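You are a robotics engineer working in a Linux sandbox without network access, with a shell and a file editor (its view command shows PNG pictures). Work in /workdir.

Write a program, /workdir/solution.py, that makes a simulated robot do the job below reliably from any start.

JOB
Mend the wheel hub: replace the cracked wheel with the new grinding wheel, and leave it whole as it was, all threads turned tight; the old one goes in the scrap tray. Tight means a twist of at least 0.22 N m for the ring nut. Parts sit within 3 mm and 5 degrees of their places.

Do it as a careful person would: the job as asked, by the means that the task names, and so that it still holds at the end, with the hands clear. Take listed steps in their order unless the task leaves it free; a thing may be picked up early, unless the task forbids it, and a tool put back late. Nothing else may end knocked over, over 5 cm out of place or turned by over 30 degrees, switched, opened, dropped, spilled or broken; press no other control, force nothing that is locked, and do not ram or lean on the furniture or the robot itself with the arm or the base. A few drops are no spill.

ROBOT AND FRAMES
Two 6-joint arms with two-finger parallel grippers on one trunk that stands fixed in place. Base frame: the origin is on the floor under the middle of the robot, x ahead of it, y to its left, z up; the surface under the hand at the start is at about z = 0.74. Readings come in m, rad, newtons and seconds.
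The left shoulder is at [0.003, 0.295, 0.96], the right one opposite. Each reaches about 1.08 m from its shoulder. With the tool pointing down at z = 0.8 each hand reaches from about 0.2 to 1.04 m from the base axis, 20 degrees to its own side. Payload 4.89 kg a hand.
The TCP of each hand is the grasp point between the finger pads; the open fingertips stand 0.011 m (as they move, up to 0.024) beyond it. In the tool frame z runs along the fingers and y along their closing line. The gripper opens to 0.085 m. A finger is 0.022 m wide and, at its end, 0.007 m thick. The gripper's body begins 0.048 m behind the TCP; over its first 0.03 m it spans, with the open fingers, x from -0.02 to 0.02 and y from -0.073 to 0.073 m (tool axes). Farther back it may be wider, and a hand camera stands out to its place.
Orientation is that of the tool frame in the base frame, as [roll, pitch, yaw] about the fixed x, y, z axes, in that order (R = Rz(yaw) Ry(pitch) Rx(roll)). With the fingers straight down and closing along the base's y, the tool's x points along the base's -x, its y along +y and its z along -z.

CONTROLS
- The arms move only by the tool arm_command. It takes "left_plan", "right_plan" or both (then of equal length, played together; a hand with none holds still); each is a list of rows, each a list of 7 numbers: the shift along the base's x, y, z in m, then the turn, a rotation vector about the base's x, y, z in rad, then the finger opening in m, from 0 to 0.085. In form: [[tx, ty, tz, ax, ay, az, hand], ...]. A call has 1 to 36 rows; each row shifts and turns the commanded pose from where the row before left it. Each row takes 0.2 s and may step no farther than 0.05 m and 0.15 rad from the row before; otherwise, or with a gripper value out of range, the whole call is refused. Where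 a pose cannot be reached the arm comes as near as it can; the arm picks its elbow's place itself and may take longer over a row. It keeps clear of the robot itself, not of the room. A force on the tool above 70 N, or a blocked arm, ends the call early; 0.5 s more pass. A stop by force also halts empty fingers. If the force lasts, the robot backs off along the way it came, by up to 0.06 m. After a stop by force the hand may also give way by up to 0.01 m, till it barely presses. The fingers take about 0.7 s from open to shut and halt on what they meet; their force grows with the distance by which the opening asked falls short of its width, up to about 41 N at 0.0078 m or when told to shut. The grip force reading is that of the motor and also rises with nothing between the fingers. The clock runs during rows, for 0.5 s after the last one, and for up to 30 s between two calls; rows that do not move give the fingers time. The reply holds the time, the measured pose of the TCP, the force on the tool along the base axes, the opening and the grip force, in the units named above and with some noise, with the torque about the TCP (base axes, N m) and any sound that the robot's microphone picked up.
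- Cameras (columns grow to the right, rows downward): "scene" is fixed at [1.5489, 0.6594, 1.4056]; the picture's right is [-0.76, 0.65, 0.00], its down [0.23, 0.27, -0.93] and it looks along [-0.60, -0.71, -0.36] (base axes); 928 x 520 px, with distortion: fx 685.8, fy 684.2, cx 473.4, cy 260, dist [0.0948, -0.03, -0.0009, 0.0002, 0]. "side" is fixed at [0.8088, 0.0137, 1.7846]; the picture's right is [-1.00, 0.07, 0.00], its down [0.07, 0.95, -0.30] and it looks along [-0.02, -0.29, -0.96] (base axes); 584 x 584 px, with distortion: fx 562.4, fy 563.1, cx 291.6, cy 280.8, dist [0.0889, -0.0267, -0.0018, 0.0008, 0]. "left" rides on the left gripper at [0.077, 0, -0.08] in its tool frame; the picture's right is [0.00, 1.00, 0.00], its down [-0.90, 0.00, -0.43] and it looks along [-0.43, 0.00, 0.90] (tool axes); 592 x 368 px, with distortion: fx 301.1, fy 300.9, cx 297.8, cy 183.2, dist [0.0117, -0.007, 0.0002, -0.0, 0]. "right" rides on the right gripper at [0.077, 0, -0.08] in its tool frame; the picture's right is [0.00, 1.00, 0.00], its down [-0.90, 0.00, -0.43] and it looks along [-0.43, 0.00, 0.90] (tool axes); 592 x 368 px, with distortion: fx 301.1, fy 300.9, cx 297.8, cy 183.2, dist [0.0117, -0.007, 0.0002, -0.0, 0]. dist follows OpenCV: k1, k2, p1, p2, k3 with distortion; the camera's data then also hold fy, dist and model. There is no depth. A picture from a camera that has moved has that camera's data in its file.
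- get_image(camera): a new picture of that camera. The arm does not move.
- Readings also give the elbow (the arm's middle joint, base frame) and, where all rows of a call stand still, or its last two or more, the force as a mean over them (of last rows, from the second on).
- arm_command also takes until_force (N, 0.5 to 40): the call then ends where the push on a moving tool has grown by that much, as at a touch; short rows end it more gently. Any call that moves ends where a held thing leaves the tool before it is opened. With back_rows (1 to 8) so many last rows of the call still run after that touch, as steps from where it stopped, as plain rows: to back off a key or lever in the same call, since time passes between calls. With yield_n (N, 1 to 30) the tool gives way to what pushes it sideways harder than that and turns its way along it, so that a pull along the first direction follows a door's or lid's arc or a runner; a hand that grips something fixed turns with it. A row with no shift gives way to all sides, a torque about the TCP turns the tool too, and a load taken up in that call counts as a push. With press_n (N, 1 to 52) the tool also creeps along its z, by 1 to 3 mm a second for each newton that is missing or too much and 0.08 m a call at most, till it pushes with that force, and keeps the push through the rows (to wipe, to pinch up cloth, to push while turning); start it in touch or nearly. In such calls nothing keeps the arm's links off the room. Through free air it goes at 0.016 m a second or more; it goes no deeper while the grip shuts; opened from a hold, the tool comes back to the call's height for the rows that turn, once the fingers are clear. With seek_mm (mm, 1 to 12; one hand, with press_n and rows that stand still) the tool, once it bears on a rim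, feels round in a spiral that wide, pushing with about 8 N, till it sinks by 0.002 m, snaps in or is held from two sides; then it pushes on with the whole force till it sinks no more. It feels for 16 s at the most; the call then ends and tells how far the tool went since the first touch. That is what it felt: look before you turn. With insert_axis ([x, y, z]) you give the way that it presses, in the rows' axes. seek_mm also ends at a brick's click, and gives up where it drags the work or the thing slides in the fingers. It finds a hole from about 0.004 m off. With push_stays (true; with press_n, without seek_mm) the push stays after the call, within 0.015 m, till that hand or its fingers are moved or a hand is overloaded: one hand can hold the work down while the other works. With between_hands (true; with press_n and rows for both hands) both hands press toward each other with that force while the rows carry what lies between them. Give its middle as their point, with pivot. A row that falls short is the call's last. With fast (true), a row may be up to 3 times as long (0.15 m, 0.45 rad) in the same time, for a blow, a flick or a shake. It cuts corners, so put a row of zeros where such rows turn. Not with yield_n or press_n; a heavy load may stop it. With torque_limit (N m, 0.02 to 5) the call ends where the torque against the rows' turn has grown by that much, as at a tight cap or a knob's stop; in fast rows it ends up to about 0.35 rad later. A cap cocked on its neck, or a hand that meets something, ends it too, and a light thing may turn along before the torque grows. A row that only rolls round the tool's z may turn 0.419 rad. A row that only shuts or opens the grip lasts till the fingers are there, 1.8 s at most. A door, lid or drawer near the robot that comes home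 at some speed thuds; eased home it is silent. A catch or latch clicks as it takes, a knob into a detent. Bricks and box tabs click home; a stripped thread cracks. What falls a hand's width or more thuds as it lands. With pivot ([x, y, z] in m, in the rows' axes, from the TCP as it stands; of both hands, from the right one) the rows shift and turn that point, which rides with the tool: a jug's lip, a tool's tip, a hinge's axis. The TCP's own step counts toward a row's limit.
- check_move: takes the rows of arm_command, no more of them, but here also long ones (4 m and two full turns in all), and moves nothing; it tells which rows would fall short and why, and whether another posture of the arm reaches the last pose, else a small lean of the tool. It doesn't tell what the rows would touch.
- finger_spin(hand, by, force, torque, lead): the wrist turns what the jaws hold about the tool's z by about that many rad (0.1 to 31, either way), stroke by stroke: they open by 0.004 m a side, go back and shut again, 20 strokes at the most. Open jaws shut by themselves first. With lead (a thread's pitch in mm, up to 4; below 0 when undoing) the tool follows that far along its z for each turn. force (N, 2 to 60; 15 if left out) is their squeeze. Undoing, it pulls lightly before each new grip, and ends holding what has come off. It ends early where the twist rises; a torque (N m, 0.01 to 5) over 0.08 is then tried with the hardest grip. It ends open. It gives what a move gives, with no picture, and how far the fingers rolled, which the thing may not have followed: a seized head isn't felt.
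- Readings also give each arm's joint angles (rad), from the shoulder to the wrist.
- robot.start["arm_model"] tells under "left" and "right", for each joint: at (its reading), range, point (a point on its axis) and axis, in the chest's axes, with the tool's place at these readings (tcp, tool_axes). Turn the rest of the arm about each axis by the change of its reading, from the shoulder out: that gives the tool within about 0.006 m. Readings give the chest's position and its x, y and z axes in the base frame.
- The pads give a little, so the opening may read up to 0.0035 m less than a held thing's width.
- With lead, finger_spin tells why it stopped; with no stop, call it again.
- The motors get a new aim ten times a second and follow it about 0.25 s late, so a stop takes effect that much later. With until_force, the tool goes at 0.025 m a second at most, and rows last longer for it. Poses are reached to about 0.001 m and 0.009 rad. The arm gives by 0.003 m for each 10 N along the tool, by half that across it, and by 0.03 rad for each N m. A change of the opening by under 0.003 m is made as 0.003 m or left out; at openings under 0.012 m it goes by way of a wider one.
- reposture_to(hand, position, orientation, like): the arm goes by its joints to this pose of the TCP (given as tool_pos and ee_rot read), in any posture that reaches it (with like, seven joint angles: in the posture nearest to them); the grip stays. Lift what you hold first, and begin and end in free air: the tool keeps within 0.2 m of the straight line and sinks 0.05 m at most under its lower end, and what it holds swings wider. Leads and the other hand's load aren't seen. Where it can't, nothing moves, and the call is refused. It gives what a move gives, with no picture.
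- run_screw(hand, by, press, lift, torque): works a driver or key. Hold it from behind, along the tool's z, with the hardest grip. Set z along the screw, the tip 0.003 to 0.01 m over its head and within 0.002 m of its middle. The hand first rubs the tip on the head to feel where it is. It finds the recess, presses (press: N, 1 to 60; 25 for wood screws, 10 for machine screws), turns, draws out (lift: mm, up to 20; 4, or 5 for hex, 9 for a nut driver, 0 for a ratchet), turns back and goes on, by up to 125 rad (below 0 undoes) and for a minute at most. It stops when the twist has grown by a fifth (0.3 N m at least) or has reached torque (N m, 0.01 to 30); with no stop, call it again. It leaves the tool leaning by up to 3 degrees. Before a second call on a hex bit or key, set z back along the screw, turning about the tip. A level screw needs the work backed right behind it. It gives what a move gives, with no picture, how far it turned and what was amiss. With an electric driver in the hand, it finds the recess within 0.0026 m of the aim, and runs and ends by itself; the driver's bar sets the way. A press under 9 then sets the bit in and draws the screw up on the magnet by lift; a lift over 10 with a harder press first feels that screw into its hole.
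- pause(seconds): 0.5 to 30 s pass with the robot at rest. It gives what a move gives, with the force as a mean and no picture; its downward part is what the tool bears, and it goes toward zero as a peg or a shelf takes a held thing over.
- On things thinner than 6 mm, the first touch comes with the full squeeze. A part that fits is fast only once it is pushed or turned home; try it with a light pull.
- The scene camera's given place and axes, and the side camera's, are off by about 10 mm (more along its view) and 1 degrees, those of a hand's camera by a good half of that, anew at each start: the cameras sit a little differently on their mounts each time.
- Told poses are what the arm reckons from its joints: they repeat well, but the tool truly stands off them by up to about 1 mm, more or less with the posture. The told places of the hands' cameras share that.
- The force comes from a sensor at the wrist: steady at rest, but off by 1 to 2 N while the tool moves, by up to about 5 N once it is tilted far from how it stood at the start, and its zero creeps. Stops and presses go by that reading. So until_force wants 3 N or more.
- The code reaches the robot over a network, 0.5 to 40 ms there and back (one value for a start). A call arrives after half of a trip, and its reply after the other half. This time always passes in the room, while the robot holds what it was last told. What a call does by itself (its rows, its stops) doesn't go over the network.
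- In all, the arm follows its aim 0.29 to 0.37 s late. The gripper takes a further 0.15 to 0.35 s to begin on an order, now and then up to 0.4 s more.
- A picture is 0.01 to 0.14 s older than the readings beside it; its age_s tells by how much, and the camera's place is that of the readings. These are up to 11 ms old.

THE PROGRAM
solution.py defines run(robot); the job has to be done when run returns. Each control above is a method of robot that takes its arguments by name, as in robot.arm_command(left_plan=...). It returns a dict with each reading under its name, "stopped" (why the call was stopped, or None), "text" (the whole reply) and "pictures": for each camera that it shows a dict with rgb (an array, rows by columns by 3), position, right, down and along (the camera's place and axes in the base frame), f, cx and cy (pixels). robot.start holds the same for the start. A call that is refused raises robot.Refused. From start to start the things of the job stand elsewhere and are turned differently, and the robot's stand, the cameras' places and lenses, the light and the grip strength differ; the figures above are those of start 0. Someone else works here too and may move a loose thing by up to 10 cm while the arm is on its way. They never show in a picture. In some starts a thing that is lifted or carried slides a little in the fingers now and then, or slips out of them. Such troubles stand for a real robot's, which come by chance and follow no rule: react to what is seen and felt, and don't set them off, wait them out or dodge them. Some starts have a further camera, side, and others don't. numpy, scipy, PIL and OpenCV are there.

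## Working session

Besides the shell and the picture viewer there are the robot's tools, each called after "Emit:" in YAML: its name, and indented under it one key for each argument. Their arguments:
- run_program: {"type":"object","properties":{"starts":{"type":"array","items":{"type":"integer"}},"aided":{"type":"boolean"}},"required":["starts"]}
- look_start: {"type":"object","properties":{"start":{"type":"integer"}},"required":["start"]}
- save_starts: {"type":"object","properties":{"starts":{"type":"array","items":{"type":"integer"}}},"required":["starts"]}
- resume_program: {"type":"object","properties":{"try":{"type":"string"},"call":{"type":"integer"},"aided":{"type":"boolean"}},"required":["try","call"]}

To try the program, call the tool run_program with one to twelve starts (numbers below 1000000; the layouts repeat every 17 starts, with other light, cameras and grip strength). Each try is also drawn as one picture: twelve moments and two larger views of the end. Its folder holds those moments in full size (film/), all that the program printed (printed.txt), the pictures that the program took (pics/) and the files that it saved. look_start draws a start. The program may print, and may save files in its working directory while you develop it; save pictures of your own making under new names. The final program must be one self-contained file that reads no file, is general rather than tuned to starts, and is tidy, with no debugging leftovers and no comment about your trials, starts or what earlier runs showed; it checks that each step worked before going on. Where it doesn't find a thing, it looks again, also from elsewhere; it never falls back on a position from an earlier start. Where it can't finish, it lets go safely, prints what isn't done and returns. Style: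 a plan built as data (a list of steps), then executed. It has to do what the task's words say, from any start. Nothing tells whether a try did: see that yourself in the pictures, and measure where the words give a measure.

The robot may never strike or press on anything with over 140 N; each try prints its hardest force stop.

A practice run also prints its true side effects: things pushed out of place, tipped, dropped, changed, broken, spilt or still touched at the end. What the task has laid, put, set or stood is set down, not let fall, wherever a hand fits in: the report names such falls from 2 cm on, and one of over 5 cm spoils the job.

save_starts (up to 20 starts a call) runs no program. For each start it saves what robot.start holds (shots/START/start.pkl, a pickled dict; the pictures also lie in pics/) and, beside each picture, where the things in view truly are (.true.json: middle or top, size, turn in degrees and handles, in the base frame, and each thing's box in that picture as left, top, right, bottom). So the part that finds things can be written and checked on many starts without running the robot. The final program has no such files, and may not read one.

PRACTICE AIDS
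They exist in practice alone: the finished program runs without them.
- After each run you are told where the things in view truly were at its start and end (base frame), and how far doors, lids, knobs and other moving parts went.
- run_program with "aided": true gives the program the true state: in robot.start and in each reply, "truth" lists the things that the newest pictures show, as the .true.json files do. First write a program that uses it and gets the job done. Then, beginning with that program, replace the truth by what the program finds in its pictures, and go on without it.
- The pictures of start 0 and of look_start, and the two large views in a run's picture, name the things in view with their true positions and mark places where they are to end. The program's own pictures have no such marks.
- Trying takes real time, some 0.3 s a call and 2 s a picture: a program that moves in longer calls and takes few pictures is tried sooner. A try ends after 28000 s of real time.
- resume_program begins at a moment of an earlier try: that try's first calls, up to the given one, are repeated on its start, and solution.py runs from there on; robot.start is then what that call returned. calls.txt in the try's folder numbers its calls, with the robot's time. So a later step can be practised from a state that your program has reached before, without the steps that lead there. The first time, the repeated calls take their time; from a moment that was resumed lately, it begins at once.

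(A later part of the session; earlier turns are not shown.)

```bash
cd /workdir; wc src/*; head -c 29000 src/e_job.py
```

```text
  104   485  3775 src/a_head.py
  287  1798 14302 src/b_vis.py
  108   663  5327 src/c_arm.py
  160   705  6689 src/d_hand.py
  723  3754 34380 src/e_job.py
   31   155  1253 src/f_run.py
 1413  7560 65726 total
# ---------------------------------------------------------------- the job

OVER_SPINDLE = SPINDLE_TOP + .018    # underside of a part that passes over the spindle
OVER_TRAY = TRAY_RIM + .024          # and of one that passes over the tray
STROKE = 2.8                         # rad that the wrist rolls to either side
ROOM = .012                          # between the arm and things, where it can be had
PINCH = .046                         # from the fingertips to the middle of a pinched wheel


def between(poses, count):
    """These poses, with each straight way from one to the next cut in that many pieces."""
    way = poses[:1]
    for (place, tool), (next_place, next_tool) in zip(poses, poses[1:]):
        spin = Rotation.from_matrix(next_tool @ tool.T).as_rotvec()
        way += [(place + share * (next_place - place), turn(share * spin) @ tool)
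                for share in np.arange(1, count + 1) / count]
    return way


def grip_height(part):
    """From a part's underside up to the TCP that holds it."""
    return part.tips + fingertip(part.width)


class Job:
    def __init__(self, robot):
        self.robot = robot
        self.hands = [Hand(robot, side) for side in ("left", "right")]
        self.hand = self.hands[0]
        self.hub = self.spare = self.tray = None    # feet of both wheels, middle of the tray
        self.tray_yaw = 0.0
        self.row = 0.0       # heading from the tray over the hub to the new wheel
        self.front = 1       # +1 where the robot stands to the left of that row
        self.spots = {}      # each small part's place on the bench
        self.lying = {}      # where each loose part was last
        self.views = []
        self.level = False   # whether the arm is in its posture for level fingers
        self.hub_yaw = 0.0   # heading of the level fingers at the hub
        self.thread_top = self.nut_height = NUT.seat    # heights of the nut's underside

    @property
    def down(self):
        return downward(self.row)

    def on_row(self, origin, along, across, z):
        return at(origin + along * heading(self.row)
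                  + across * self.front * heading(self.row + np.pi / 2), z)

    # ------------------------------------------------------------ finding

    def find_hub(self):
        pictures = self.robot.start["pictures"]
        self.views = [View(picture) for name, picture in pictures.items()
                      if name not in ("left", "right")]
        self.views += [hand.view(pictures[hand.side]) for hand in self.hands]
        for hand in self.hands:
            hand.open(.085)
        if self.try_hubs(self.views):
            return
        for swing in (0, .7, -.7):
            for hand in self.hands:
                self.clear_for(hand)
                hand.go(at([.5, .5 * hand.arm.base[1]], 1.25), downward(swing))
                self.views.append(hand.look())
                if self.try_hubs(self.views[-1:]):
                    return
        raise Trouble("the hub is nowhere to be seen")

    def clear_for(self, hand):
        """Work with this hand, the other one waiting before its own shoulder."""
        self.hand = hand
        for other in self.hands:
            rest = at(other.arm.base + [.29, 0, 0], 1.25)
            if other is not hand and np.linalg.norm(other.place - rest) > .02:
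                other.travel((at(other.place, max(other.place[2], 1.15)), None), (rest, downward(0)))

    def try_hubs(self, views):
        """Look closely at each likely place in these views."""
        likely = sorted((hit for view in views for hit in search(view, HUB, [.7, 0, WHEEL_SEAT], .6, 2)),
                        key=lambda hit: -hit[0])
        for score, foot in likely[:3]:
            hand = min(self.hands, key=lambda hand: apart(hand.arm.base, foot))
            over = at(foot - [.05, 0, 0], 1.06)
            if score < .5 or hand.arm.joints(over, downward(0)) is None:
                continue
            self.clear_for(hand)
            hand.go(over, downward(0))
            view = hand.look()
            hits = search(view, HUB, foot, .08, 1)
            if hits and hits[0][0] > .5:
                self.hub = hits[0][1]
                self.views.append(view)
                return True
        return False

    def calibrate(self):
        """Fit the hub's axis and the camera's mount to pictures from all round the hub."""
        hand, views = self.hand, self.views[-1:]
        for z, wrist in ((.98, -2.1), (.92, 0), (.98, 2.1)):
            hand.go(at(self.hub, z))
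            hand.play(hand.roll_rows(wrist) + hand.rows())
            views.append(hand.look())
        hand.play(hand.roll_rows(0))
        self.hub, _, hand.mount, share = fit(views, HUB, self.hub, (.02, .02, 0), mount=hand.mount,
                                             reaches=(16, 12, 8, 5, 3, 2))
        if share < .6:
            raise Trouble("the pictures of the hub don't agree")
        self.views = self.views[:-1] + views

    def sight(self, finder):
        """The best (score, ...) that finder gets from the pictures so far, or else from new ones."""
        best = max((finder(view) for view in self.views), key=lambda hit: hit[0])
        for wrist in (0, 1.4, 2.8, -1.4, -2.8, 0):
            if best[0] > .55 and abs(self.hand.wrist) < 1.5:
                return best
            self.hand.go(at(self.hub - [.1, 0, 0], 1.15))
            self.hand.play(self.hand.roll_rows(wrist) + self.hand.rows())
            best = max(best, finder(self.hand.look()), key=lambda hit: hit[0])
        if best[0] > .55:
            return best
        raise Trouble("the new wheel or the tray is nowhere to be seen")

    def survey(self):
        """Find the new wheel, the tray and room for the small parts."""
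        hand = self.hand
        self.spare = self.sight(lambda view: (search(view, WHEEL, at(self.hub, STAND_TOP), .45, 1)
                                              or [(0, None)])[0])[1]
        _, self.tray, self.tray_yaw = self.sight(lambda view: find_tray(view, self.hub, .45))
        self.row = np.arctan2(*(self.spare - self.tray)[1::-1])
        self.front = -np.sign(self.hub @ heading(self.row + np.pi / 2))
        across = downward(self.row - self.front * np.pi / 2)
        hand.go(self.on_row(self.hub, 0, .06, 1.02), across)
        views = self.views[-4:] + [hand.look()]
        self.hub, _, hand.mount, _ = fit(views, HUB, self.hub, (.02, .02, 0), mount=hand.mount)
        self.spare = self.spot_wheel(views[-1], self.spare, .13, STAND_TOP, self.spare)
        for back, z in ((.17, 1.04), (.10, 1.12)):
            hand.go(self.on_row(self.tray, -back, .10, z), across)
            view = hand.look()
            self.update_tray(view, .5)
            if self.choose_spots(view):
                return
        raise Trouble("there is no room on the bench for the parts")

    def spot_wheel(self, view, near, reach, z, otherwise=None):
        for score, foot in search(view, WHEEL, at(near, z), reach, 1):
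            if score > .55:
                return fit([view], WHEEL, foot, (.005, .005, 0))[0]
        return otherwise

    def update_tray(self, view, least):
        share, middle, yaw = find_tray(view, self.tray, .12)
        if share > least:
            self.tray, self.tray_yaw = middle, yaw
        return share > least

    def gap_to_tray(self, points):
        return gap_to_box(points, self.tray, self.tray_yaw, TRAY_HALF, TRAY_RIM)

    def choose_spots(self, view):
        """Four places on the bare bench, on the tray's far side from the hub."""
        points = bare_bench(view, self.on_row(self.tray, -.17, 0, BENCH), .048)
        offsets = (points - self.hub) @ turn(self.row * UP) * [1, self.front, 1]
        keep = (self.gap_to_tray(points) > .06) & (offsets[:, 1] > -.10) & (offsets[:, 0] < -.2)
        points, offsets = points[keep], offsets[keep]
        points = points[np.argsort(-offsets[:, 0] - .25 * np.minimum(offsets[:, 1], .05))]
        spots = []
        for point in points:
            if len(spots) < 4 and all(apart(point, spot) > .088 for spot in spots):
                if self.hand.arm.joints(point, self.down) is not None:
                    spots.append(point)
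        self.spots = dict(zip((CAP, NUT, WASHER, FLANGE), spots))
        return len(spots) == 4

    def look_down(self, point, height, swing=0.0):
        """A picture from that high over a point, or as little higher as the arm needs; or None."""
        for z in max(point[2] + height, self.safe_height(point)) + np.arange(0, .13, .03):
            pose = at(point, z), downward(self.row + swing)
            if self.hand.arm.joints(*pose) is not None:
                self.hop(*pose)
                return self.hand.look()
        return None

    def locate(self, part):
        """Where a loose part lies now; the hand ends above it."""
        hand, near = self.hand, self.lying[part]
        hand.open(.085)
        looks = [(near, .12, .02, 0), (near, .26, .2, 0), (near, .26, .2, 1.57), (near, .26, .2, -1.57),
                 (self.tray, .35, .35, 0), (self.tray, .35, .35, 1.57), (self.tray, .35, .35, -1.57)]
        for middle, height, reach, swing in looks:
            view = self.look_down(middle, height, swing)
            if view is None:
                continue
            levels = {round(z, 3) for z in (near[2], BENCH, TRAY_FLOOR + WHEEL.height, FLANGE.seat)}
            hits = [hit for z in (levels if reach > .1 else [near[2]])
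                    for hit in search(view, part.shape, at(middle, z), reach, 2)]
            for score, foot in sorted(hits, key=lambda hit: -hit[0])[:2]:
                if score < .5:
                    break
                if reach < .1:
                    foot, _, _, share = fit([view], part.shape, foot, (.005, .005, 0))
                    if share > .65 and apart(foot, near) < .004:
                        return foot
                foot = self.confirm(part, foot)
                if foot is not None:
                    return foot
        raise Trouble(f"the {part.name} is nowhere to be seen")

    def confirm(self, part, foot):
        """A part's foot from two close pictures, or None if it isn't there."""
        views = []
        for swing in (1.3, 0):
            views.append(self.look_down(foot, .12, swing))
            hits = views[-1] and search(views[-1], part.shape, foot, .03, 1)
            if not hits or hits[0][0] < .45:
                return None
            foot = hits[0][1]
        columns = [at(foot + (views[1].place - foot) * (z - foot[2]) / (views[1].place - foot)[2], z)
                   for z in np.arange(BENCH, SPINDLE_TOP, .002)]
        columns = np.array(columns)
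        foot = columns[sum(edge_match(view, part.shape, columns) for view in views).argmax()]
        foot, _, _, share = fit(views, part.shape, foot, (.005, .005, .005))
        return at(foot, max(foot[2], BENCH)) if share > .6 else None

    # ------------------------------------------------------------ small parts

    def safe_height(self, place):
        """The lowest that the empty hand may hover there."""
        return SPINDLE_TOP + .04 if apart(place, self.hub) < .16 else BENCH + .09

    def hop(self, place, tool):
        """Take the empty hand up, over and down to a pose."""
        hand = self.hand
        if apart(place, hand.place) < .01:
            return hand.go(place, tool)
        z = max(self.safe_height(place), self.safe_height(hand.place))
        hand.travel((at(hand.place, max(z, hand.place[2])), None), (at(place, max(z, place[2])), tool),
                    (place, tool))

    def take_from_hub(self, part, pull):
        hand = self.hand
        hand.open(part.width + .018)
        if not (self.reach_down(at(self.hub, part.seat + grip_height(part)), self.down)
                and hand.grasp(part.width)):
            raise Trouble(f"the {part.name} isn't between the fingers")
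        self.lift_off(part, pull)

    def reach_down(self, place, tool):
        """Bring the open hand down round a part; tells whether the way was free."""
        hand = self.hand
        self.hop(at(place, max(place[2] + .03, self.safe_height(place) - .03)), tool)
        hand.settle(at(place, hand.place[2]), tool)
        if hand.feel(place, tool, 8, .005):
            return False
        hand.settle(place, tool)
        return True

    def lift_off(self, part, pull):
        hand, z = self.hand, OVER_SPINDLE + grip_height(part)
        for _ in range(3):
            if not hand.feel_to(z, pull, .005):
                return
            hand.play(hand.rows(count=2), yield_n=2)
        raise Trouble(f"the {part.name} doesn't come off")

    def carry(self, part, place, z):
        """Carry a part, low over the bench, till its underside is at z over place."""
        hand, lift = self.hand, grip_height(part)
        start, stops = hand.place, []
        for end, other in ((start, place), (place, start)):
            toward = at(other - end, 0) / max(apart(end, other), 1e-6)
            if apart(end, self.hub) < .17:
                reach = min(.13, apart(end, other) / 2)
                stops.append([at(end, OVER_SPINDLE), at(end + reach * toward, OVER_SPINDLE)])
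                if apart(end, other) > .3:
                    stops[-1].append(at(end + .18 * toward, OVER_TRAY))
            else:
                stops.append([at(end, OVER_TRAY)])
        way = stops[0] + stops[1][::-1] + [at(place, z)]
        hand.travel((way[0] + lift * UP, None), *[(point + lift * UP, self.down) for point in way[1:]])

    def with_part(self, part, take, deliver):
        """Take a part and deliver it; if it slips out on the way, pick it up again."""
        for _ in range(4):
            try:
                take()
                return deliver()
            except Slipped:
                print(f"The {part.name} slipped out of the fingers; looking for it.")
                self.lying[part] = at(self.hand.place, BENCH)
                take = lambda: self.pick_up(part)
        raise Trouble(f"the {part.name} keeps slipping out")

    def set_aside(self, part):
        self.carry(part, self.spots[part], BENCH + .02)
        self.set_down(part)

    def set_down(self, part):
        """Lower a part that hangs over its spot till it bears on the bench."""
        if not self.hand.feel_to(BENCH - .006 + grip_height(part), 3, .002):
            raise Trouble(f"the bench isn't under the {part.name}")
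        self.lying[part] = self.spots[part]
        self.hand.open(part.width + .018)

    def remove(self, part, pull=10):
        self.with_part(part, lambda: self.take_from_hub(part, pull), lambda: self.set_aside(part))

    def pick_up(self, part):
        hand = self.hand
        for _ in range(6):
            foot = self.lying[part] = self.locate(part)
            hand.open(part.width + .018)
            if hand.arm.joints(foot + .01 * UP, self.down) is None:
                self.draw_out(part, foot)
            elif (self.reach_down(foot + grip_height(part) * UP, self.roomiest(part, foot))
                  and hand.grasp(part.width)):
                del self.lying[part]
                if apart(foot, self.hub) < .03:
                    self.lift_off(part, 30)
                return
        raise Trouble(f"the {part.name} can't be picked up")

    def draw_out(self, part, foot):
        """Bring a part back to its spot from too near the shoulder, with a leaning hand."""
        hand, spot = self.hand, self.spots[part]
        yaw = np.arctan2(*(foot - hand.arm.base)[1::-1])
        for lean in np.arange(.05, .36, .03):
            tool = turn(lean * heading(yaw + np.pi / 2)) @ downward(yaw)
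            grip = (part.tips + .011 * lean) * UP - fingertip(part.width) * tool[:, 2]
            if hand.arm.joints(foot + grip - .01 * UP, tool) is not None:
                break
        else:
            raise Trouble(f"the {part.name} lies out of reach")
        if self.reach_down(foot + grip, tool) and hand.grasp(part.width):
            hand.travel((foot + grip + .03 * UP, None), (spot + grip + .03 * UP, None))
            self.set_down(part)

    def roomiest(self, part, foot):
        """The turn of the hand that keeps its fingers clear of what lies round a part."""
        def room(swing):
            tool = downward(self.row + swing)
            tips = np.array([at(foot, BENCH) + tool @ [x, y * (part.width / 2 + .014), 0]
                             for x in (-.011, .011) for y in (-1, 1)])
            gaps = [abs(gap_to_box(tips, self.tray, self.tray_yaw, TRAY_HALF, 1))]
            gaps += [gap_to_post(tips, place, other.shape.radius, 1)
                     for other, place in self.lying.items() if other is not part]
            return min(np.min(gaps), .012) - .001 * abs(swing)
        return downward(self.row + max(np.linspace(-1.5, 1.5, 13), key=room))

    def lower_onto_spindle(self, z, slack):
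        """Lower what the hand holds till the TCP is at z, feeling for the spindle where it stops."""
        hand = self.hand
        for spiral in (4, 6, 9, 12):
            hand.feel_to(z - .006)
            if hand.place[2] < z + slack:
                return True
            hand.press(8, seek_mm=spiral)
            if hand.place[2] < z + slack:
                return True
        return False

    def in_hand(self, part):
        """How far a part has slid in the fingers, as the hand camera sees it."""
        hand = self.hand
        view, held = hand.look(), hand.place - grip_height(part) * UP
        feet = np.array([held + x * hand.tool[:, 0] - z * UP
                         for x in np.arange(-.008, .0081, .0005) for z in np.arange(-.002, .014, .0005)])
        scores = edge_match(view, part.shape, feet) - 5 * np.linalg.norm((feet - held)[:, :2], axis=1)
        foot, _, _, share = fit([view], part.shape, feet[scores.argmax()], (.002, .002, .002),
                                reaches=(3, 2))
        slide = (foot - held) * (share > .5)
        return at(slide * (apart(foot, held) > .0025), min(slide[2], 0))

    def bring_to_spindle(self, part, z):
        """Carry a part over the spindle and lower it till its underside is at z."""
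        hand, lift = self.hand, grip_height(part)
        self.carry(part, self.hub, OVER_SPINDLE)
        for _ in range(3):
            slide = self.in_hand(part)
            hand.settle(at(self.hub - slide, OVER_SPINDLE + lift), self.down)
            if self.lower_onto_spindle(z + lift - slide[2], .008):
                return
            self.lift_off(part, 15)
        raise Trouble(f"the {part.name} doesn't go onto the spindle")

    def push_home(self, top, opening, force):
        """Feel a part's top with the fingertips and push it down if it stands proud."""
        hand, z = self.hand, top + fingertip(opening)
        for swing in (0, 1.57, -.8):
            self.hop(at(self.hub, SPINDLE_TOP + .035), downward(self.row + swing))
            hand.open(opening)
            if not hand.feel_to(z - .004, 4, .004):
                return False
            if hand.place[2] > z + .0015:
                hand.press(force)
            if hand.place[2] < z + .002:
                return True
        return False

    def refit(self, part):
        self.with_part(part, lambda: self.pick_up(part), lambda: self.bring_to_spindle(part, part.seat))
        self.hand.open(part.width + .018)
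        if not self.push_home(part.seat + part.shape.height, .031, 12):
            raise Trouble(f"the {part.name} doesn't sit at its height")

    def refit_cap(self):
        self.with_part(CAP, lambda: self.pick_up(CAP), lambda: self.bring_to_spindle(CAP, CAP.seat + .003))
        self.hand.press(24)
        self.hand.open(CAP.width + .018)
        if not self.push_home(CAP.seat + CAP.shape.height, .012, 28):
            raise Trouble("the cap doesn't go home")

    # ------------------------------------------------------------ the nut

    def regrip_nut(self, z, wrist, opening=0.0):
        """Let the nut go, roll the wrist and take the nut again, its underside being at z."""
        hand = self.hand
        hand.opening, hand.load = NUT.width + .015, 0.0
        hand.play(hand.rows() + hand.roll_rows(wrist))
        y = hand.tool[:, 1]
        hand.settle(at(self.hub, z + grip_height(NUT)), downward(np.arctan2(-y[0], y[1])))
        hand.open(opening)
        if abs(hand.width - NUT.width) > .004:
            raise Trouble("the nut isn't between the fingers")

    def nut_is_caught(self):
        return self.hand.feel_to(self.hand.place[2] + .006, 6, .002)

    def unscrew(self):
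        hand, z = self.hand, NUT.seat
        hand.open(NUT.width + .015)
        if not self.reach_down(at(self.hub, z + grip_height(NUT)), self.down):
            raise Trouble("the fingers don't get round the nut")
        for _ in range(12):
            self.regrip_nut(z, STROKE)
            rise = PITCH * STROKE / np.pi
            hand.play(hand.roll_rows(-STROKE, rise))
            z += rise
            if not self.nut_is_caught():
                hand.load, self.thread_top = NUT.width, z
                self.lift_off(NUT, 8)
                hand.play(hand.roll_rows(0))
                return
        raise Trouble("the nut doesn't come off")

    def remove_nut(self):
        self.with_part(NUT, self.unscrew, lambda: self.set_aside(NUT))

    def start_nut(self):
        """Set the nut on the thread and turn it till it has caught."""
        hand = self.hand
        self.with_part(NUT, lambda: self.pick_up(NUT),
                       lambda: self.bring_to_spindle(NUT, self.thread_top))
        hand.play(hand.roll_rows(STROKE), press_n=4, torque_limit=.3)
        z = self.thread_top - PITCH / 2
        for _ in range(4):
            self.regrip_nut(z, -STROKE)
            hand.play(hand.roll_rows(STROKE), press_n=4, torque_limit=.3)
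            if self.nut_is_caught():
                self.nut_height = z - PITCH * STROKE / np.pi
                return
            hand.feel_to(z - .004 + grip_height(NUT), 3, .002)
        raise Trouble("the nut doesn't catch on the thread")

    def tighten_nut(self):
        hand, z = self.hand, self.nut_height
        for _ in range(12):
            self.regrip_nut(z, -STROKE, NUT.width - .004)
            sink = PITCH * STROKE / np.pi
            stopped = hand.play(hand.roll_rows(STROKE, -sink, .16), torque_limit=.2)
            z = max(z - sink, NUT.seat)
            if stopped and self.snug(z):
                hand.opening = NUT.width + .015
                hand.play(hand.rows() + hand.roll_rows(0))
                if self.push_home(NUT.seat + NUT.shape.height, .031, 4):
                    return
                raise Trouble("the nut is tight above its seat")
        raise Trouble("the nut doesn't get tight")

    def snug(self, z):
        """Turn the nut in small steps, reading the twist; tells whether it got tight."""
        hand = self.hand
        self.regrip_nut(z, -1)
        for _ in range(25):
            hand.play(hand.rows(spin=-.04 * UP, count=2) + hand.rows(count=2))
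            twist = hand.reading("torque")[2]
            if twist > TWIST:
                print(f"The nut holds a twist of {twist:.2f} N m.")
                return True
        return False

    # ------------------------------------------------------------ the wheels

    def pinch_pose(self, foot, yaw, pitch, tips, rise=0.0):
        """The hand with its fingertips that far from the middle of a wheel."""
        tool = sideways(yaw, np.radians(pitch), self.front)
        middle = foot + UP * (WHEEL.height / 2 + rise)
        return middle - tips * heading(yaw) - fingertip(WHEEL.height) * tool[:, 2], tool

    def clearance(self, poses, opening):
        """The least gap between the arm and the things on the bench over these poses."""
        least = ROOM
        for place, tool in poses:
            joints = self.hand.arm.joints(place, tool)
            if joints is None:
                return -1.0
            balls = self.hand.arm.balls(joints, opening)
            points, over = balls[:, :3], balls[:, 2] - BENCH
            before = (points - self.hub) @ heading(self.row + np.pi / 2) * self.front
            gaps = np.min([2 * over - balls[:, 3], self.gap_to_tray(points),
                           gap_to_post(points, self.hub, .012, SPINDLE_TOP),
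                           gap_to_post(points, self.hub, FLANGE.shape.radius, WHEEL_SEAT),
                           gap_to_box(points, self.hub, self.row, .06, BENCH + .012),
                           gap_to_post(points, self.spare, STAND_RADIUS, STAND_TOP),
                           .82 * (before + .11) + .57 * over], axis=0)
            least = min(least, (gaps - balls[:, 3]).min(), (joints[3] - .17) * .15,
                        (2.69 - abs(joints[5])) * .1)
        return least

    def best_way(self, choices, poses_of, what):
        """The first choice that keeps the arm clear of things and of its limits, else the best."""
        def works(choice):
            return not self.level or self.hand.reaches(*poses_of(*choice)[0])

        tight = []
        for choice in choices:
            poses, opening = poses_of(*choice)
            gap = self.clearance(between(poses, 2), opening)
            if gap >= ROOM and works(choice):
                return choice
            if -.008 < gap < ROOM:
                tight.append((gap, choice))
        for _, choice in sorted(tight, reverse=True):
            if works(choice):
                return choice
        raise Trouble(f"there is no way for the hand to {what}")

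    def yaws(self, step):
        """Headings from the robot's side of the row, those nearest to a slant first."""
        slants = sorted(np.arange(-10, 80, step), key=lambda slant: abs(slant - 35))
        return [self.row - self.front * np.radians(slant) for slant in slants]

    def hub_way(self, yaw):
        return [self.pinch_pose(self.hub, yaw, *stage) for stage in (
            (15, .087, .12), (15, .087, .02), (15, .087), (15, .062), (9, .049), (0, PINCH),
            (0, PINCH, .10))]

    def spare_way(self, yaw, pitch):
        slope = np.radians(pitch)
        rise = .0175 / np.cos(slope) - (WHEEL.radius - PINCH) * np.tan(slope) - .0105
        return [self.pinch_pose(self.spare, yaw, pitch, *stage) for stage in (
            (.16, .15), (.088, .09), (.088, rise + .005), (.067, rise + .002), (PINCH, rise),
            (PINCH, .03), (.11, .11))]

    def tray_way(self, yaw):
        """Poses and openings that set the wheel's far edge down and let its near edge follow."""
        way = []
        for pitch, opening, edge, back in ((24, .014, .16, 0), (24, .014, .061, 0), (24, .032, .061, 0),
                                           (36, .05, .051, 0), (48, .066, .042, 0), (60, .07, .033, 0),
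                                           (60, .07, .033, .016), (60, .07, .12, .016)):
            tool = sideways(yaw, np.radians(pitch), self.front)
            span = np.sqrt((2 * WHEEL.radius) ** 2 - min(edge, .061) ** 2)
            rim = self.tray + (WHEEL.radius - .005 - span - back) * heading(yaw) + edge * UP
            way.append((rim + (WHEEL.radius - PINCH - fingertip(opening)) * tool[:, 2]
                        + opening / 2 * tool[:, 1] * np.sign(tool[2, 1]), tool, opening))
        return way

    def change_posture(self, level):
        """Go from the posture for fingers down to that for level fingers, or back."""
        hand = self.hand
        downs = [(self.on_row(self.hub, -back, 0, 1.05), self.down) for back in (.3, .2, .38)]
        levels = [(self.on_row(self.hub, -.1, 0, 1.05), sideways(self.row - self.front * slant, .2, self.front))
                  for slant in (0, .2, .4, .6, .8, 1.0)]
        levels = [pose for pose in levels
                  if self.clearance(between([pose, self.hub_way(self.hub_yaw)[0]], 7), .03) > 0]
        starts, ends = (downs, levels) if level else (levels, downs)
        for start in starts:
            if hand.arm.joints(*start) is not None:
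                hand.travel((at(hand.place, max(hand.place[2], .95)), None), start)
                if hand.reposture(ends):
                    self.level = level
                    return
        raise Trouble("the arm can't change its posture")

    def check_tray(self):
        self.hop(self.on_row(self.tray, -.05, 0, 1.05), self.down)
        if not self.update_tray(self.hand.look(), .4):
            _, self.tray, self.tray_yaw = self.sight(lambda view: find_tray(view, self.hub, .45))

    def plan_hub_way(self):
        self.hub_yaw, = self.best_way([(yaw,) for yaw in self.yaws(1.5)],
                                      lambda yaw: (self.hub_way(yaw), .03), "reach the hub's wheel")
        return self.hub_way(self.hub_yaw)

    def scrap_old_wheel(self):
        hand = self.hand
        self.check_tray()
        self.plan_hub_way()
        hand.open(.03)
        self.change_posture(True)
        way = self.plan_hub_way()
        hand.travel(*way[:2])
        hand.settle(*way[1])
 
```

```bash
cd /workdir; tail -c +28600 src/e_job.py; cat src/f_run.py; cat dev/tail.py; cat dev/build.sh; cat dev/off.py; cat dev/sum.py
```

```text
                                  lambda yaw: (self.hub_way(yaw), .03), "reach the hub's wheel")
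        return self.hub_way(self.hub_yaw)

    def scrap_old_wheel(self):
        hand = self.hand
        self.check_tray()
        self.plan_hub_way()
        hand.open(.03)
        self.change_posture(True)
        way = self.plan_hub_way()
        hand.travel(*way[:2])
        hand.settle(*way[1])
        if any(hand.feel(*pose, 8, .005) for pose in way[2:6]):
            raise Trouble("the fingers don't get round the old wheel")
        hand.settle(*way[5])
        if not hand.grasp(WHEEL.height):
            raise Trouble("the old wheel isn't between the fingers")
        self.lift_wheel(WHEEL_SEAT, OVER_SPINDLE)
        hand.go(*way[6])
        for _ in range(3):
            yaw, = self.best_way([(yaw,) for yaw in self.yaws(5)], lambda yaw: (
                [pose[:2] for pose in self.tray_way(yaw)], .014), "reach the tray")
            hand.go(*self.tray_way(yaw)[0][:2])
            before = self.tray
            self.update_tray(hand.look(), .25)
            if apart(before, self.tray) < .008:
                break
        way = self.tray_way(yaw)
        hand.go(way[1][0] + .018 * UP, way[1][1])
        hand.feel_to(way[1][0][2] - .008, 3, .002)
        hand.load = 0.0
        for place, tool, hand.opening in way[2:]:
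            hand.play(hand.way([(place, tool)], .008, .05) + hand.rows())
        hand.go(hand.place + .06 * UP)
        if self.spot_wheel(hand.look(), self.tray, .06, TRAY_FLOOR) is None:
            print("The old wheel can't be made out in the tray from here.")

    def lift_wheel(self, start, end):
        hand = self.hand
        z = hand.place[2] + end - start
        for _ in range(3):
            if not hand.feel_to(z, 15, .005):
                return
            hand.play(hand.rows(count=2), yield_n=2)
        raise Trouble("the wheel is stuck")

    def fetch_new_wheel(self):
        hand = self.hand
        hand.open(.035)
        for _ in range(3):
            yaw, pitch = self.best_way([(yaw, pitch) for pitch in (8, 10, 12) for yaw in self.yaws(2)],
                                       lambda *choice: (self.spare_way(*choice), .035),
                                       "reach the new wheel")
            before, views = self.spare, []
            for stage in (0, 1):
                hand.go(*self.spare_way(yaw, pitch)[stage])
                views.append(hand.look())
                self.spare = self.spot_wheel(views[-1], self.spare, .13, STAND_TOP, self.spare)
                if apart(before, self.spare) > .008:
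                    break
            else:
                self.spare, _, _, share = fit(views, WHEEL, self.spare, (.005, .005, 0))
                if share > .55:
                    break
        else:
            raise Trouble("the new wheel can't be made out")
        way = self.spare_way(yaw, pitch)
        hand.settle(*way[1])
        if any(hand.feel(*pose, 8, .005) for pose in way[2:5]):
            raise Trouble("the fingers don't get round the new wheel")
        hand.open(.022)
        hand.opening = 0.0
        hand.play(hand.rows(.007 * UP, count=4) + hand.rows(count=3))
        if not hand.grasp(WHEEL.height):
            raise Trouble("the new wheel isn't between the fingers")
        self.lift_wheel(0, .022)
        hand.go(*way[6])

    def wheel_in_hand(self):
        """How far the wheel has slid in the pinch, as the hand camera sees it."""
        hand = self.hand
        held = hand.place + (fingertip(WHEEL.height) + PINCH) * hand.tool[:, 2]
        middle = edge_on(hand.look(), WHEEL.radius, held)
        return middle - held if middle is not None and .003 < apart(middle, held) < .014 else 0 * held

    def mount_new_wheel(self):
        hand, way = self.hand, self.hub_way(self.hub_yaw)
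        place, tool = way[5]
        hand.go(*way[6])
        for _ in range(3):
            over = place + (OVER_SPINDLE - WHEEL_SEAT) * UP
            hand.settle(over - self.wheel_in_hand(), tool)
            if self.lower_onto_spindle(place[2], .012):
                break
            self.lift_wheel(hand.place[2] - place[2], OVER_SPINDLE - WHEEL_SEAT)
        else:
            raise Trouble("the new wheel doesn't go onto the spindle")
        hand.open(.03)
        for pose in way[4], way[3], way[2]:
            hand.feel(*pose, 8, .005)
        hand.go(*way[0])
        self.change_posture(False)
        if not self.push_home(FLANGE.seat, .05, 12):
            raise Trouble("the new wheel doesn't sit at its height")

    # ------------------------------------------------------------ the end

    def inspect(self):
        hand = self.hand
        hand.go(hand.place + .04 * UP)
        hand.open(.085)
        hand.go(self.on_row(self.hub, -.1, .06, 1.05), downward(self.row - self.front * np.pi / 2))
        view = hand.look()
        if fit([view], HUB, self.hub, (.002, .002, 0))[3] < .5:
            raise Trouble("the hub doesn't look whole")
        if self.spot_wheel(view, self.tray, .06, TRAY_FLOOR) is None:
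            raise Trouble("the old wheel isn't seen in the tray")

    def let_go(self):
        """Set down whatever is held, where it is, and lift the hand clear."""
        hand = self.hand
        failures = Trouble, self.robot.Refused
        with suppress(*failures):
            while hand.load and hand.place[2] > BENCH and not hand.feel_to(hand.place[2] - .02):
                pass
        with suppress(*failures):
            hand.open(min(hand.load + .014, .085) if hand.load else max(hand.width, .014))
        with suppress(*failures):
            hand.feel(hand.place - .04 * hand.tool[:, 2], None, 6, .005)
        with suppress(*failures):
            hand.feel_to(max(hand.place[2], 1.0), 6, .005)


PLAN = [
    ("find the hub", Job.find_hub),
    ("measure the hub", Job.calibrate),
    ("find the new wheel, the tray and room on the bench", Job.survey),
    ("take the cap off", Job.remove, CAP, 35),
    ("unscrew the nut", Job.remove_nut),
    ("take the washer off", Job.remove, WASHER),
    ("take the flange off", Job.remove, FLANGE),
    ("lay the cracked wheel in the scrap tray", Job.scrap_old_wheel),
    ("fetch the new wheel", Job.fetch_new_wheel),
    ("put the new wheel on", Job.mount_new_wheel),
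    ("put the flange on", Job.refit, FLANGE),
    ("put the washer on", Job.refit, WASHER),
    ("start the nut", Job.start_nut),
    ("tighten the nut", Job.tighten_nut),
    ("push the cap on", Job.refit_cap),
    ("check the hub and the tray", Job.inspect),
]


def run(robot):
    job = Job(robot)
    for number, (name, step, *arguments) in enumerate(PLAN):
        try:
            step(job, *arguments)
        except (Trouble, robot.Refused) as trouble:
            print(f"Couldn't {name}: {trouble}.")
            print("Not done: " + "; ".join(later[0] for later in PLAN[number:]) + ".")
            job.let_go()
            return
    print("The new wheel is on, the hub is whole and tight, and the old wheel is in the tray.")


# ---- dev logging
import pickle, sys, traceback
np.set_printoptions(precision=4, suppress=True, linewidth=220)
_LOG=open('log.txt','w'); _n=[0]
def _log(*a): print(*a,file=_LOG,flush=True)
def _tr(r,pre='   T'):
    T=r.get('truth')
    if T:
        T=T['things'] if isinstance(T,dict) else T
        _log(pre,'; '.join(f"{t['name'][:9]} {t.get('centre')} t{t.get('tilt')}" for t in T if t['name'] not in('leaflet','hub tray')))
_play=Hand.play
def play(self,rows,**o):
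    f=sys._getframe(1); names=[]
    while f and len(names)<3: names.append(f.f_code.co_name); f=f.f_back
    try: return _play(self,rows,**o)
    finally:
        L=self.reply; h=self.side
        extra=[l[:200] for l in L['text'].split('\n') if not l.startswith(('left_','right_','t:','chest')) and 'joints allow' not in l and 'the force on the tool changed' not in l]
        _log(f"{L['t']:.1f} {'<'.join(names):34s} p={self.place} F={L[h+'_contact_force']} Tz={L[h+'_torque'][2]} w={self.width} {'STOP' if L['stopped'] else ''}",o or '',extra or '')
Hand.play=play
def look(self):
    r=self.robot.get_image(camera=self.side); v=self.view(r['pictures'][self.side]); _n[0]+=1
    _log('LOOK',_n[0],sys._getframe(1).f_code.co_name,sys._getframe(2).f_code.co_name); _tr(r)
    pickle.dump(dict(picture=r['pictures'][self.side],reply={k:x for k,x in self.reply.items() if k not in('pictures','arm_model')},side=self.side,mount=self.mount,truth=r.get('truth'),who=sys._getframe(1).f_code.co_name,cam=(self.camera_place,self.camera_axes),load=self.load),open(f'look{_n[0]:02d}.pkl','wb'))
    return v
Hand.look=look
def _wrap(name):
    f=globals()[name]
    def g(*a,**k):
        r=f(*a,**k); _log('  ',name,[np.round(x,4) if not isinstance(x,tuple) else (round(x[0],2),x[1]) for x in r]); return r
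    globals()[name]=g
for _x in('fit','search','find_tray'): _wrap(_x)
_wih=Job.wheel_in_hand
def wheel_in_hand(self):
    r=_wih(self); _log('  WHEEL SLIDE',r); return r
Job.wheel_in_hand=wheel_in_hand
_reaches=Hand.reaches
def reaches(self,*p):
    r=_reaches(self,*p)
    if not r: _log('  NOREACH',sys._getframe(1).f_code.co_name,[q[0] for q in p])
    return r
Hand.reaches=reaches
_bw=Job.best_way
def best_way(self,c,f,what):
    r=_bw(self,c,f,what); _log('  WAY',what,np.degrees(r[0]-self.row).round(1),r[1:],round(self.clearance(between(f(*r)[0],2),f(*r)[1]),4)); return r
Job.best_way=best_way
def _step(name,step):
    def g(job,*a):
        _log('==',name)
        try: step(job,*a)
        except Exception: _log(traceback.format_exc()); raise
        if name.startswith('find the new'): _log('  hub',job.hub,'spare',job.spare,'tray',job.tray,job.tray_yaw,'row',job.row,'spots',list(job.spots.values()),'mount',job.hand.mount)
    return g
PLAN=[(n,_step(n,s),*a) for n,s,*a in PLAN]
#!/bin/sh
cd /workdir; if [ "$1" = final ]; then cat src/[a-f]_*.py > solution.py; else cat src/[a-f]_*.py dev/tail.py $1 > solution.py; fi; python3 -m py_compile solution.py && wc -l solution.py
import sys,json,glob,time,pickle,os
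import numpy as np, cv2
from PIL import Image
np.set_printoptions(precision=4,suppress=True,linewidth=200)
import types
S=types.ModuleType('S'); sys.modules['S']=S
exec(''.join(open(f).read() for f in sorted(glob.glob('/workdir/src/[a-e]_*.py'))),S.__dict__)
from S import *
def load(f):
    d=json.load(open(f[:-4]+'.json')); d['rgb']=np.array(Image.open(f).convert('RGB')); return d
def draw(v,shape,foot,lean=(0,0),sc=2,crop=None,img=None):
    im=img if img is not None else cv2.resize(np.clip(v.soft*1.3*(0.6+0.4*v.clear[...,None]),0,255).astype(np.uint8),None,fx=sc,fy=sc,interpolation=cv2.INTER_CUBIC)
    _,px,_,sh=outline(v,shape,np.array(foot),48,turn([*lean,0]))
    for p in px[sh]: cv2.circle(im,tuple(np.rint((p+.5)*sc-.5).astype(int)),1,(0,255,0),-1)
    if crop:
        c=px.mean(0)*sc; im=np.pad(im,((crop,crop),(crop,crop),(0,0)))[int(c[1])+crop//2:int(c[1])+crop//2+crop,int(c[0])+crop//2:int(c[0])+crop//2+crop]
    return np.ascontiguousarray(im)
def save(ims,cols):
    h=max(i.shape[0] for i in ims); w=max(i.shape[1] for i in ims); rows=-(-len(ims)//cols)
    M=np.zeros((rows*h,cols*w,3),np.uint8)
    for k,i in enumerate(ims): M[k//cols*h:k//cols*h+i.shape[0],k%cols*w:k%cols*w+i.shape[1]]=i
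    Image.fromarray(M).save('/tmp/m.png')
def truth(f):
    T=json.load(open(f)); T=T['things'] if isinstance(T,dict) else T
    return {t['name']:t for t in T}
class Rb: pass
_st=pickle.load(open('/workdir/shots/0/start.pkl','rb'))
def getlook(f):
    d=pickle.load(open(f,'rb')); r=Rb(); r.start=_st; h=Hand(r,d['side']); h.reply=d['reply']; h.mount=d['mount']; h.camera_place,h.camera_axes=d['cam']
    T=d['truth'] or []; T=T['things'] if isinstance(T,dict) else T
    return h,h.view(d['picture']),{t['name']:t for t in T},d
NAMES={'outer flange':FLANGE,'thrust washer':WASHER,'ring nut':NUT,'nose cap':CAP}
import sys,re,glob,numpy as np
for d in sorted(sum([glob.glob(f'/workdir/runs/{a}*') for a in sys.argv[1:]],[])):
    L=open(d+'/log.txt').read().split('\n'); out=[]
    step=''; last={}; prev=''
    for i,l in enumerate(L):
        if l.startswith('=='): step=l[3:28]
        m=re.match(r'([\d.]+) (\S+)\s+p=(\[.*?\]) F=(\[.*?\]) Tz=(\S+) w=(\S+) (STOP)?',l)
        if m:
            who=m[2]; F=eval(m[4]); extra=re.findall(r"\[['\"].*",l); extra=extra[0] if extra else ''; extra=re.sub(r"'stops so far[^']*',?","",extra)
            exp=any(k in who for k in('set_down','lower_onto','push_home','nut_is_caught','tighten_nut<g','feel<feel_to<scrap'))
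            if 'seek' in l: out.append(f"  {step} SEEK{re.findall(r'seek_mm.: (.+?)}',l)[0]} {m[1]} {re.findall(r'touch: (.*?])',l)}")
            elif m[7] and not exp or re.search('thud|crack|short|reach',extra) or max(map(abs,F))>14 and 'press' not in who: out.append(f'  {step} {l[:115]} {extra[:150]}')
            elif 'open<grasp' in who and min(abs(float(m[6])-w) for w in(.014,.032,.041,.044,.052))>.002: out.append(f'  {step} EMPTY {l[:115]}')
        if l.startswith('   T'):
            for n,c in re.findall(r'([a-z][a-z ]+?) (\[.*?\])',l[5:]): last[n.strip()]=np.array(eval(c))
        if 'WHEEL SLIDE' in l: out.append(f"  {l.strip()} true {last.get('grinding')}")
        if l.startswith('LOOK') and 'confirm' in l and 'confirm' not in prev: out.append(f'  {step} refind')
        if l.startswith('LOOK'): prev=l
        if 'Trouble' in l and 'raise' not in l or 'Error' in l or 'NOREACH' in l: out.append('  '+l[:200])
    print('##',d[14:]); print('\n'.join(out))
```

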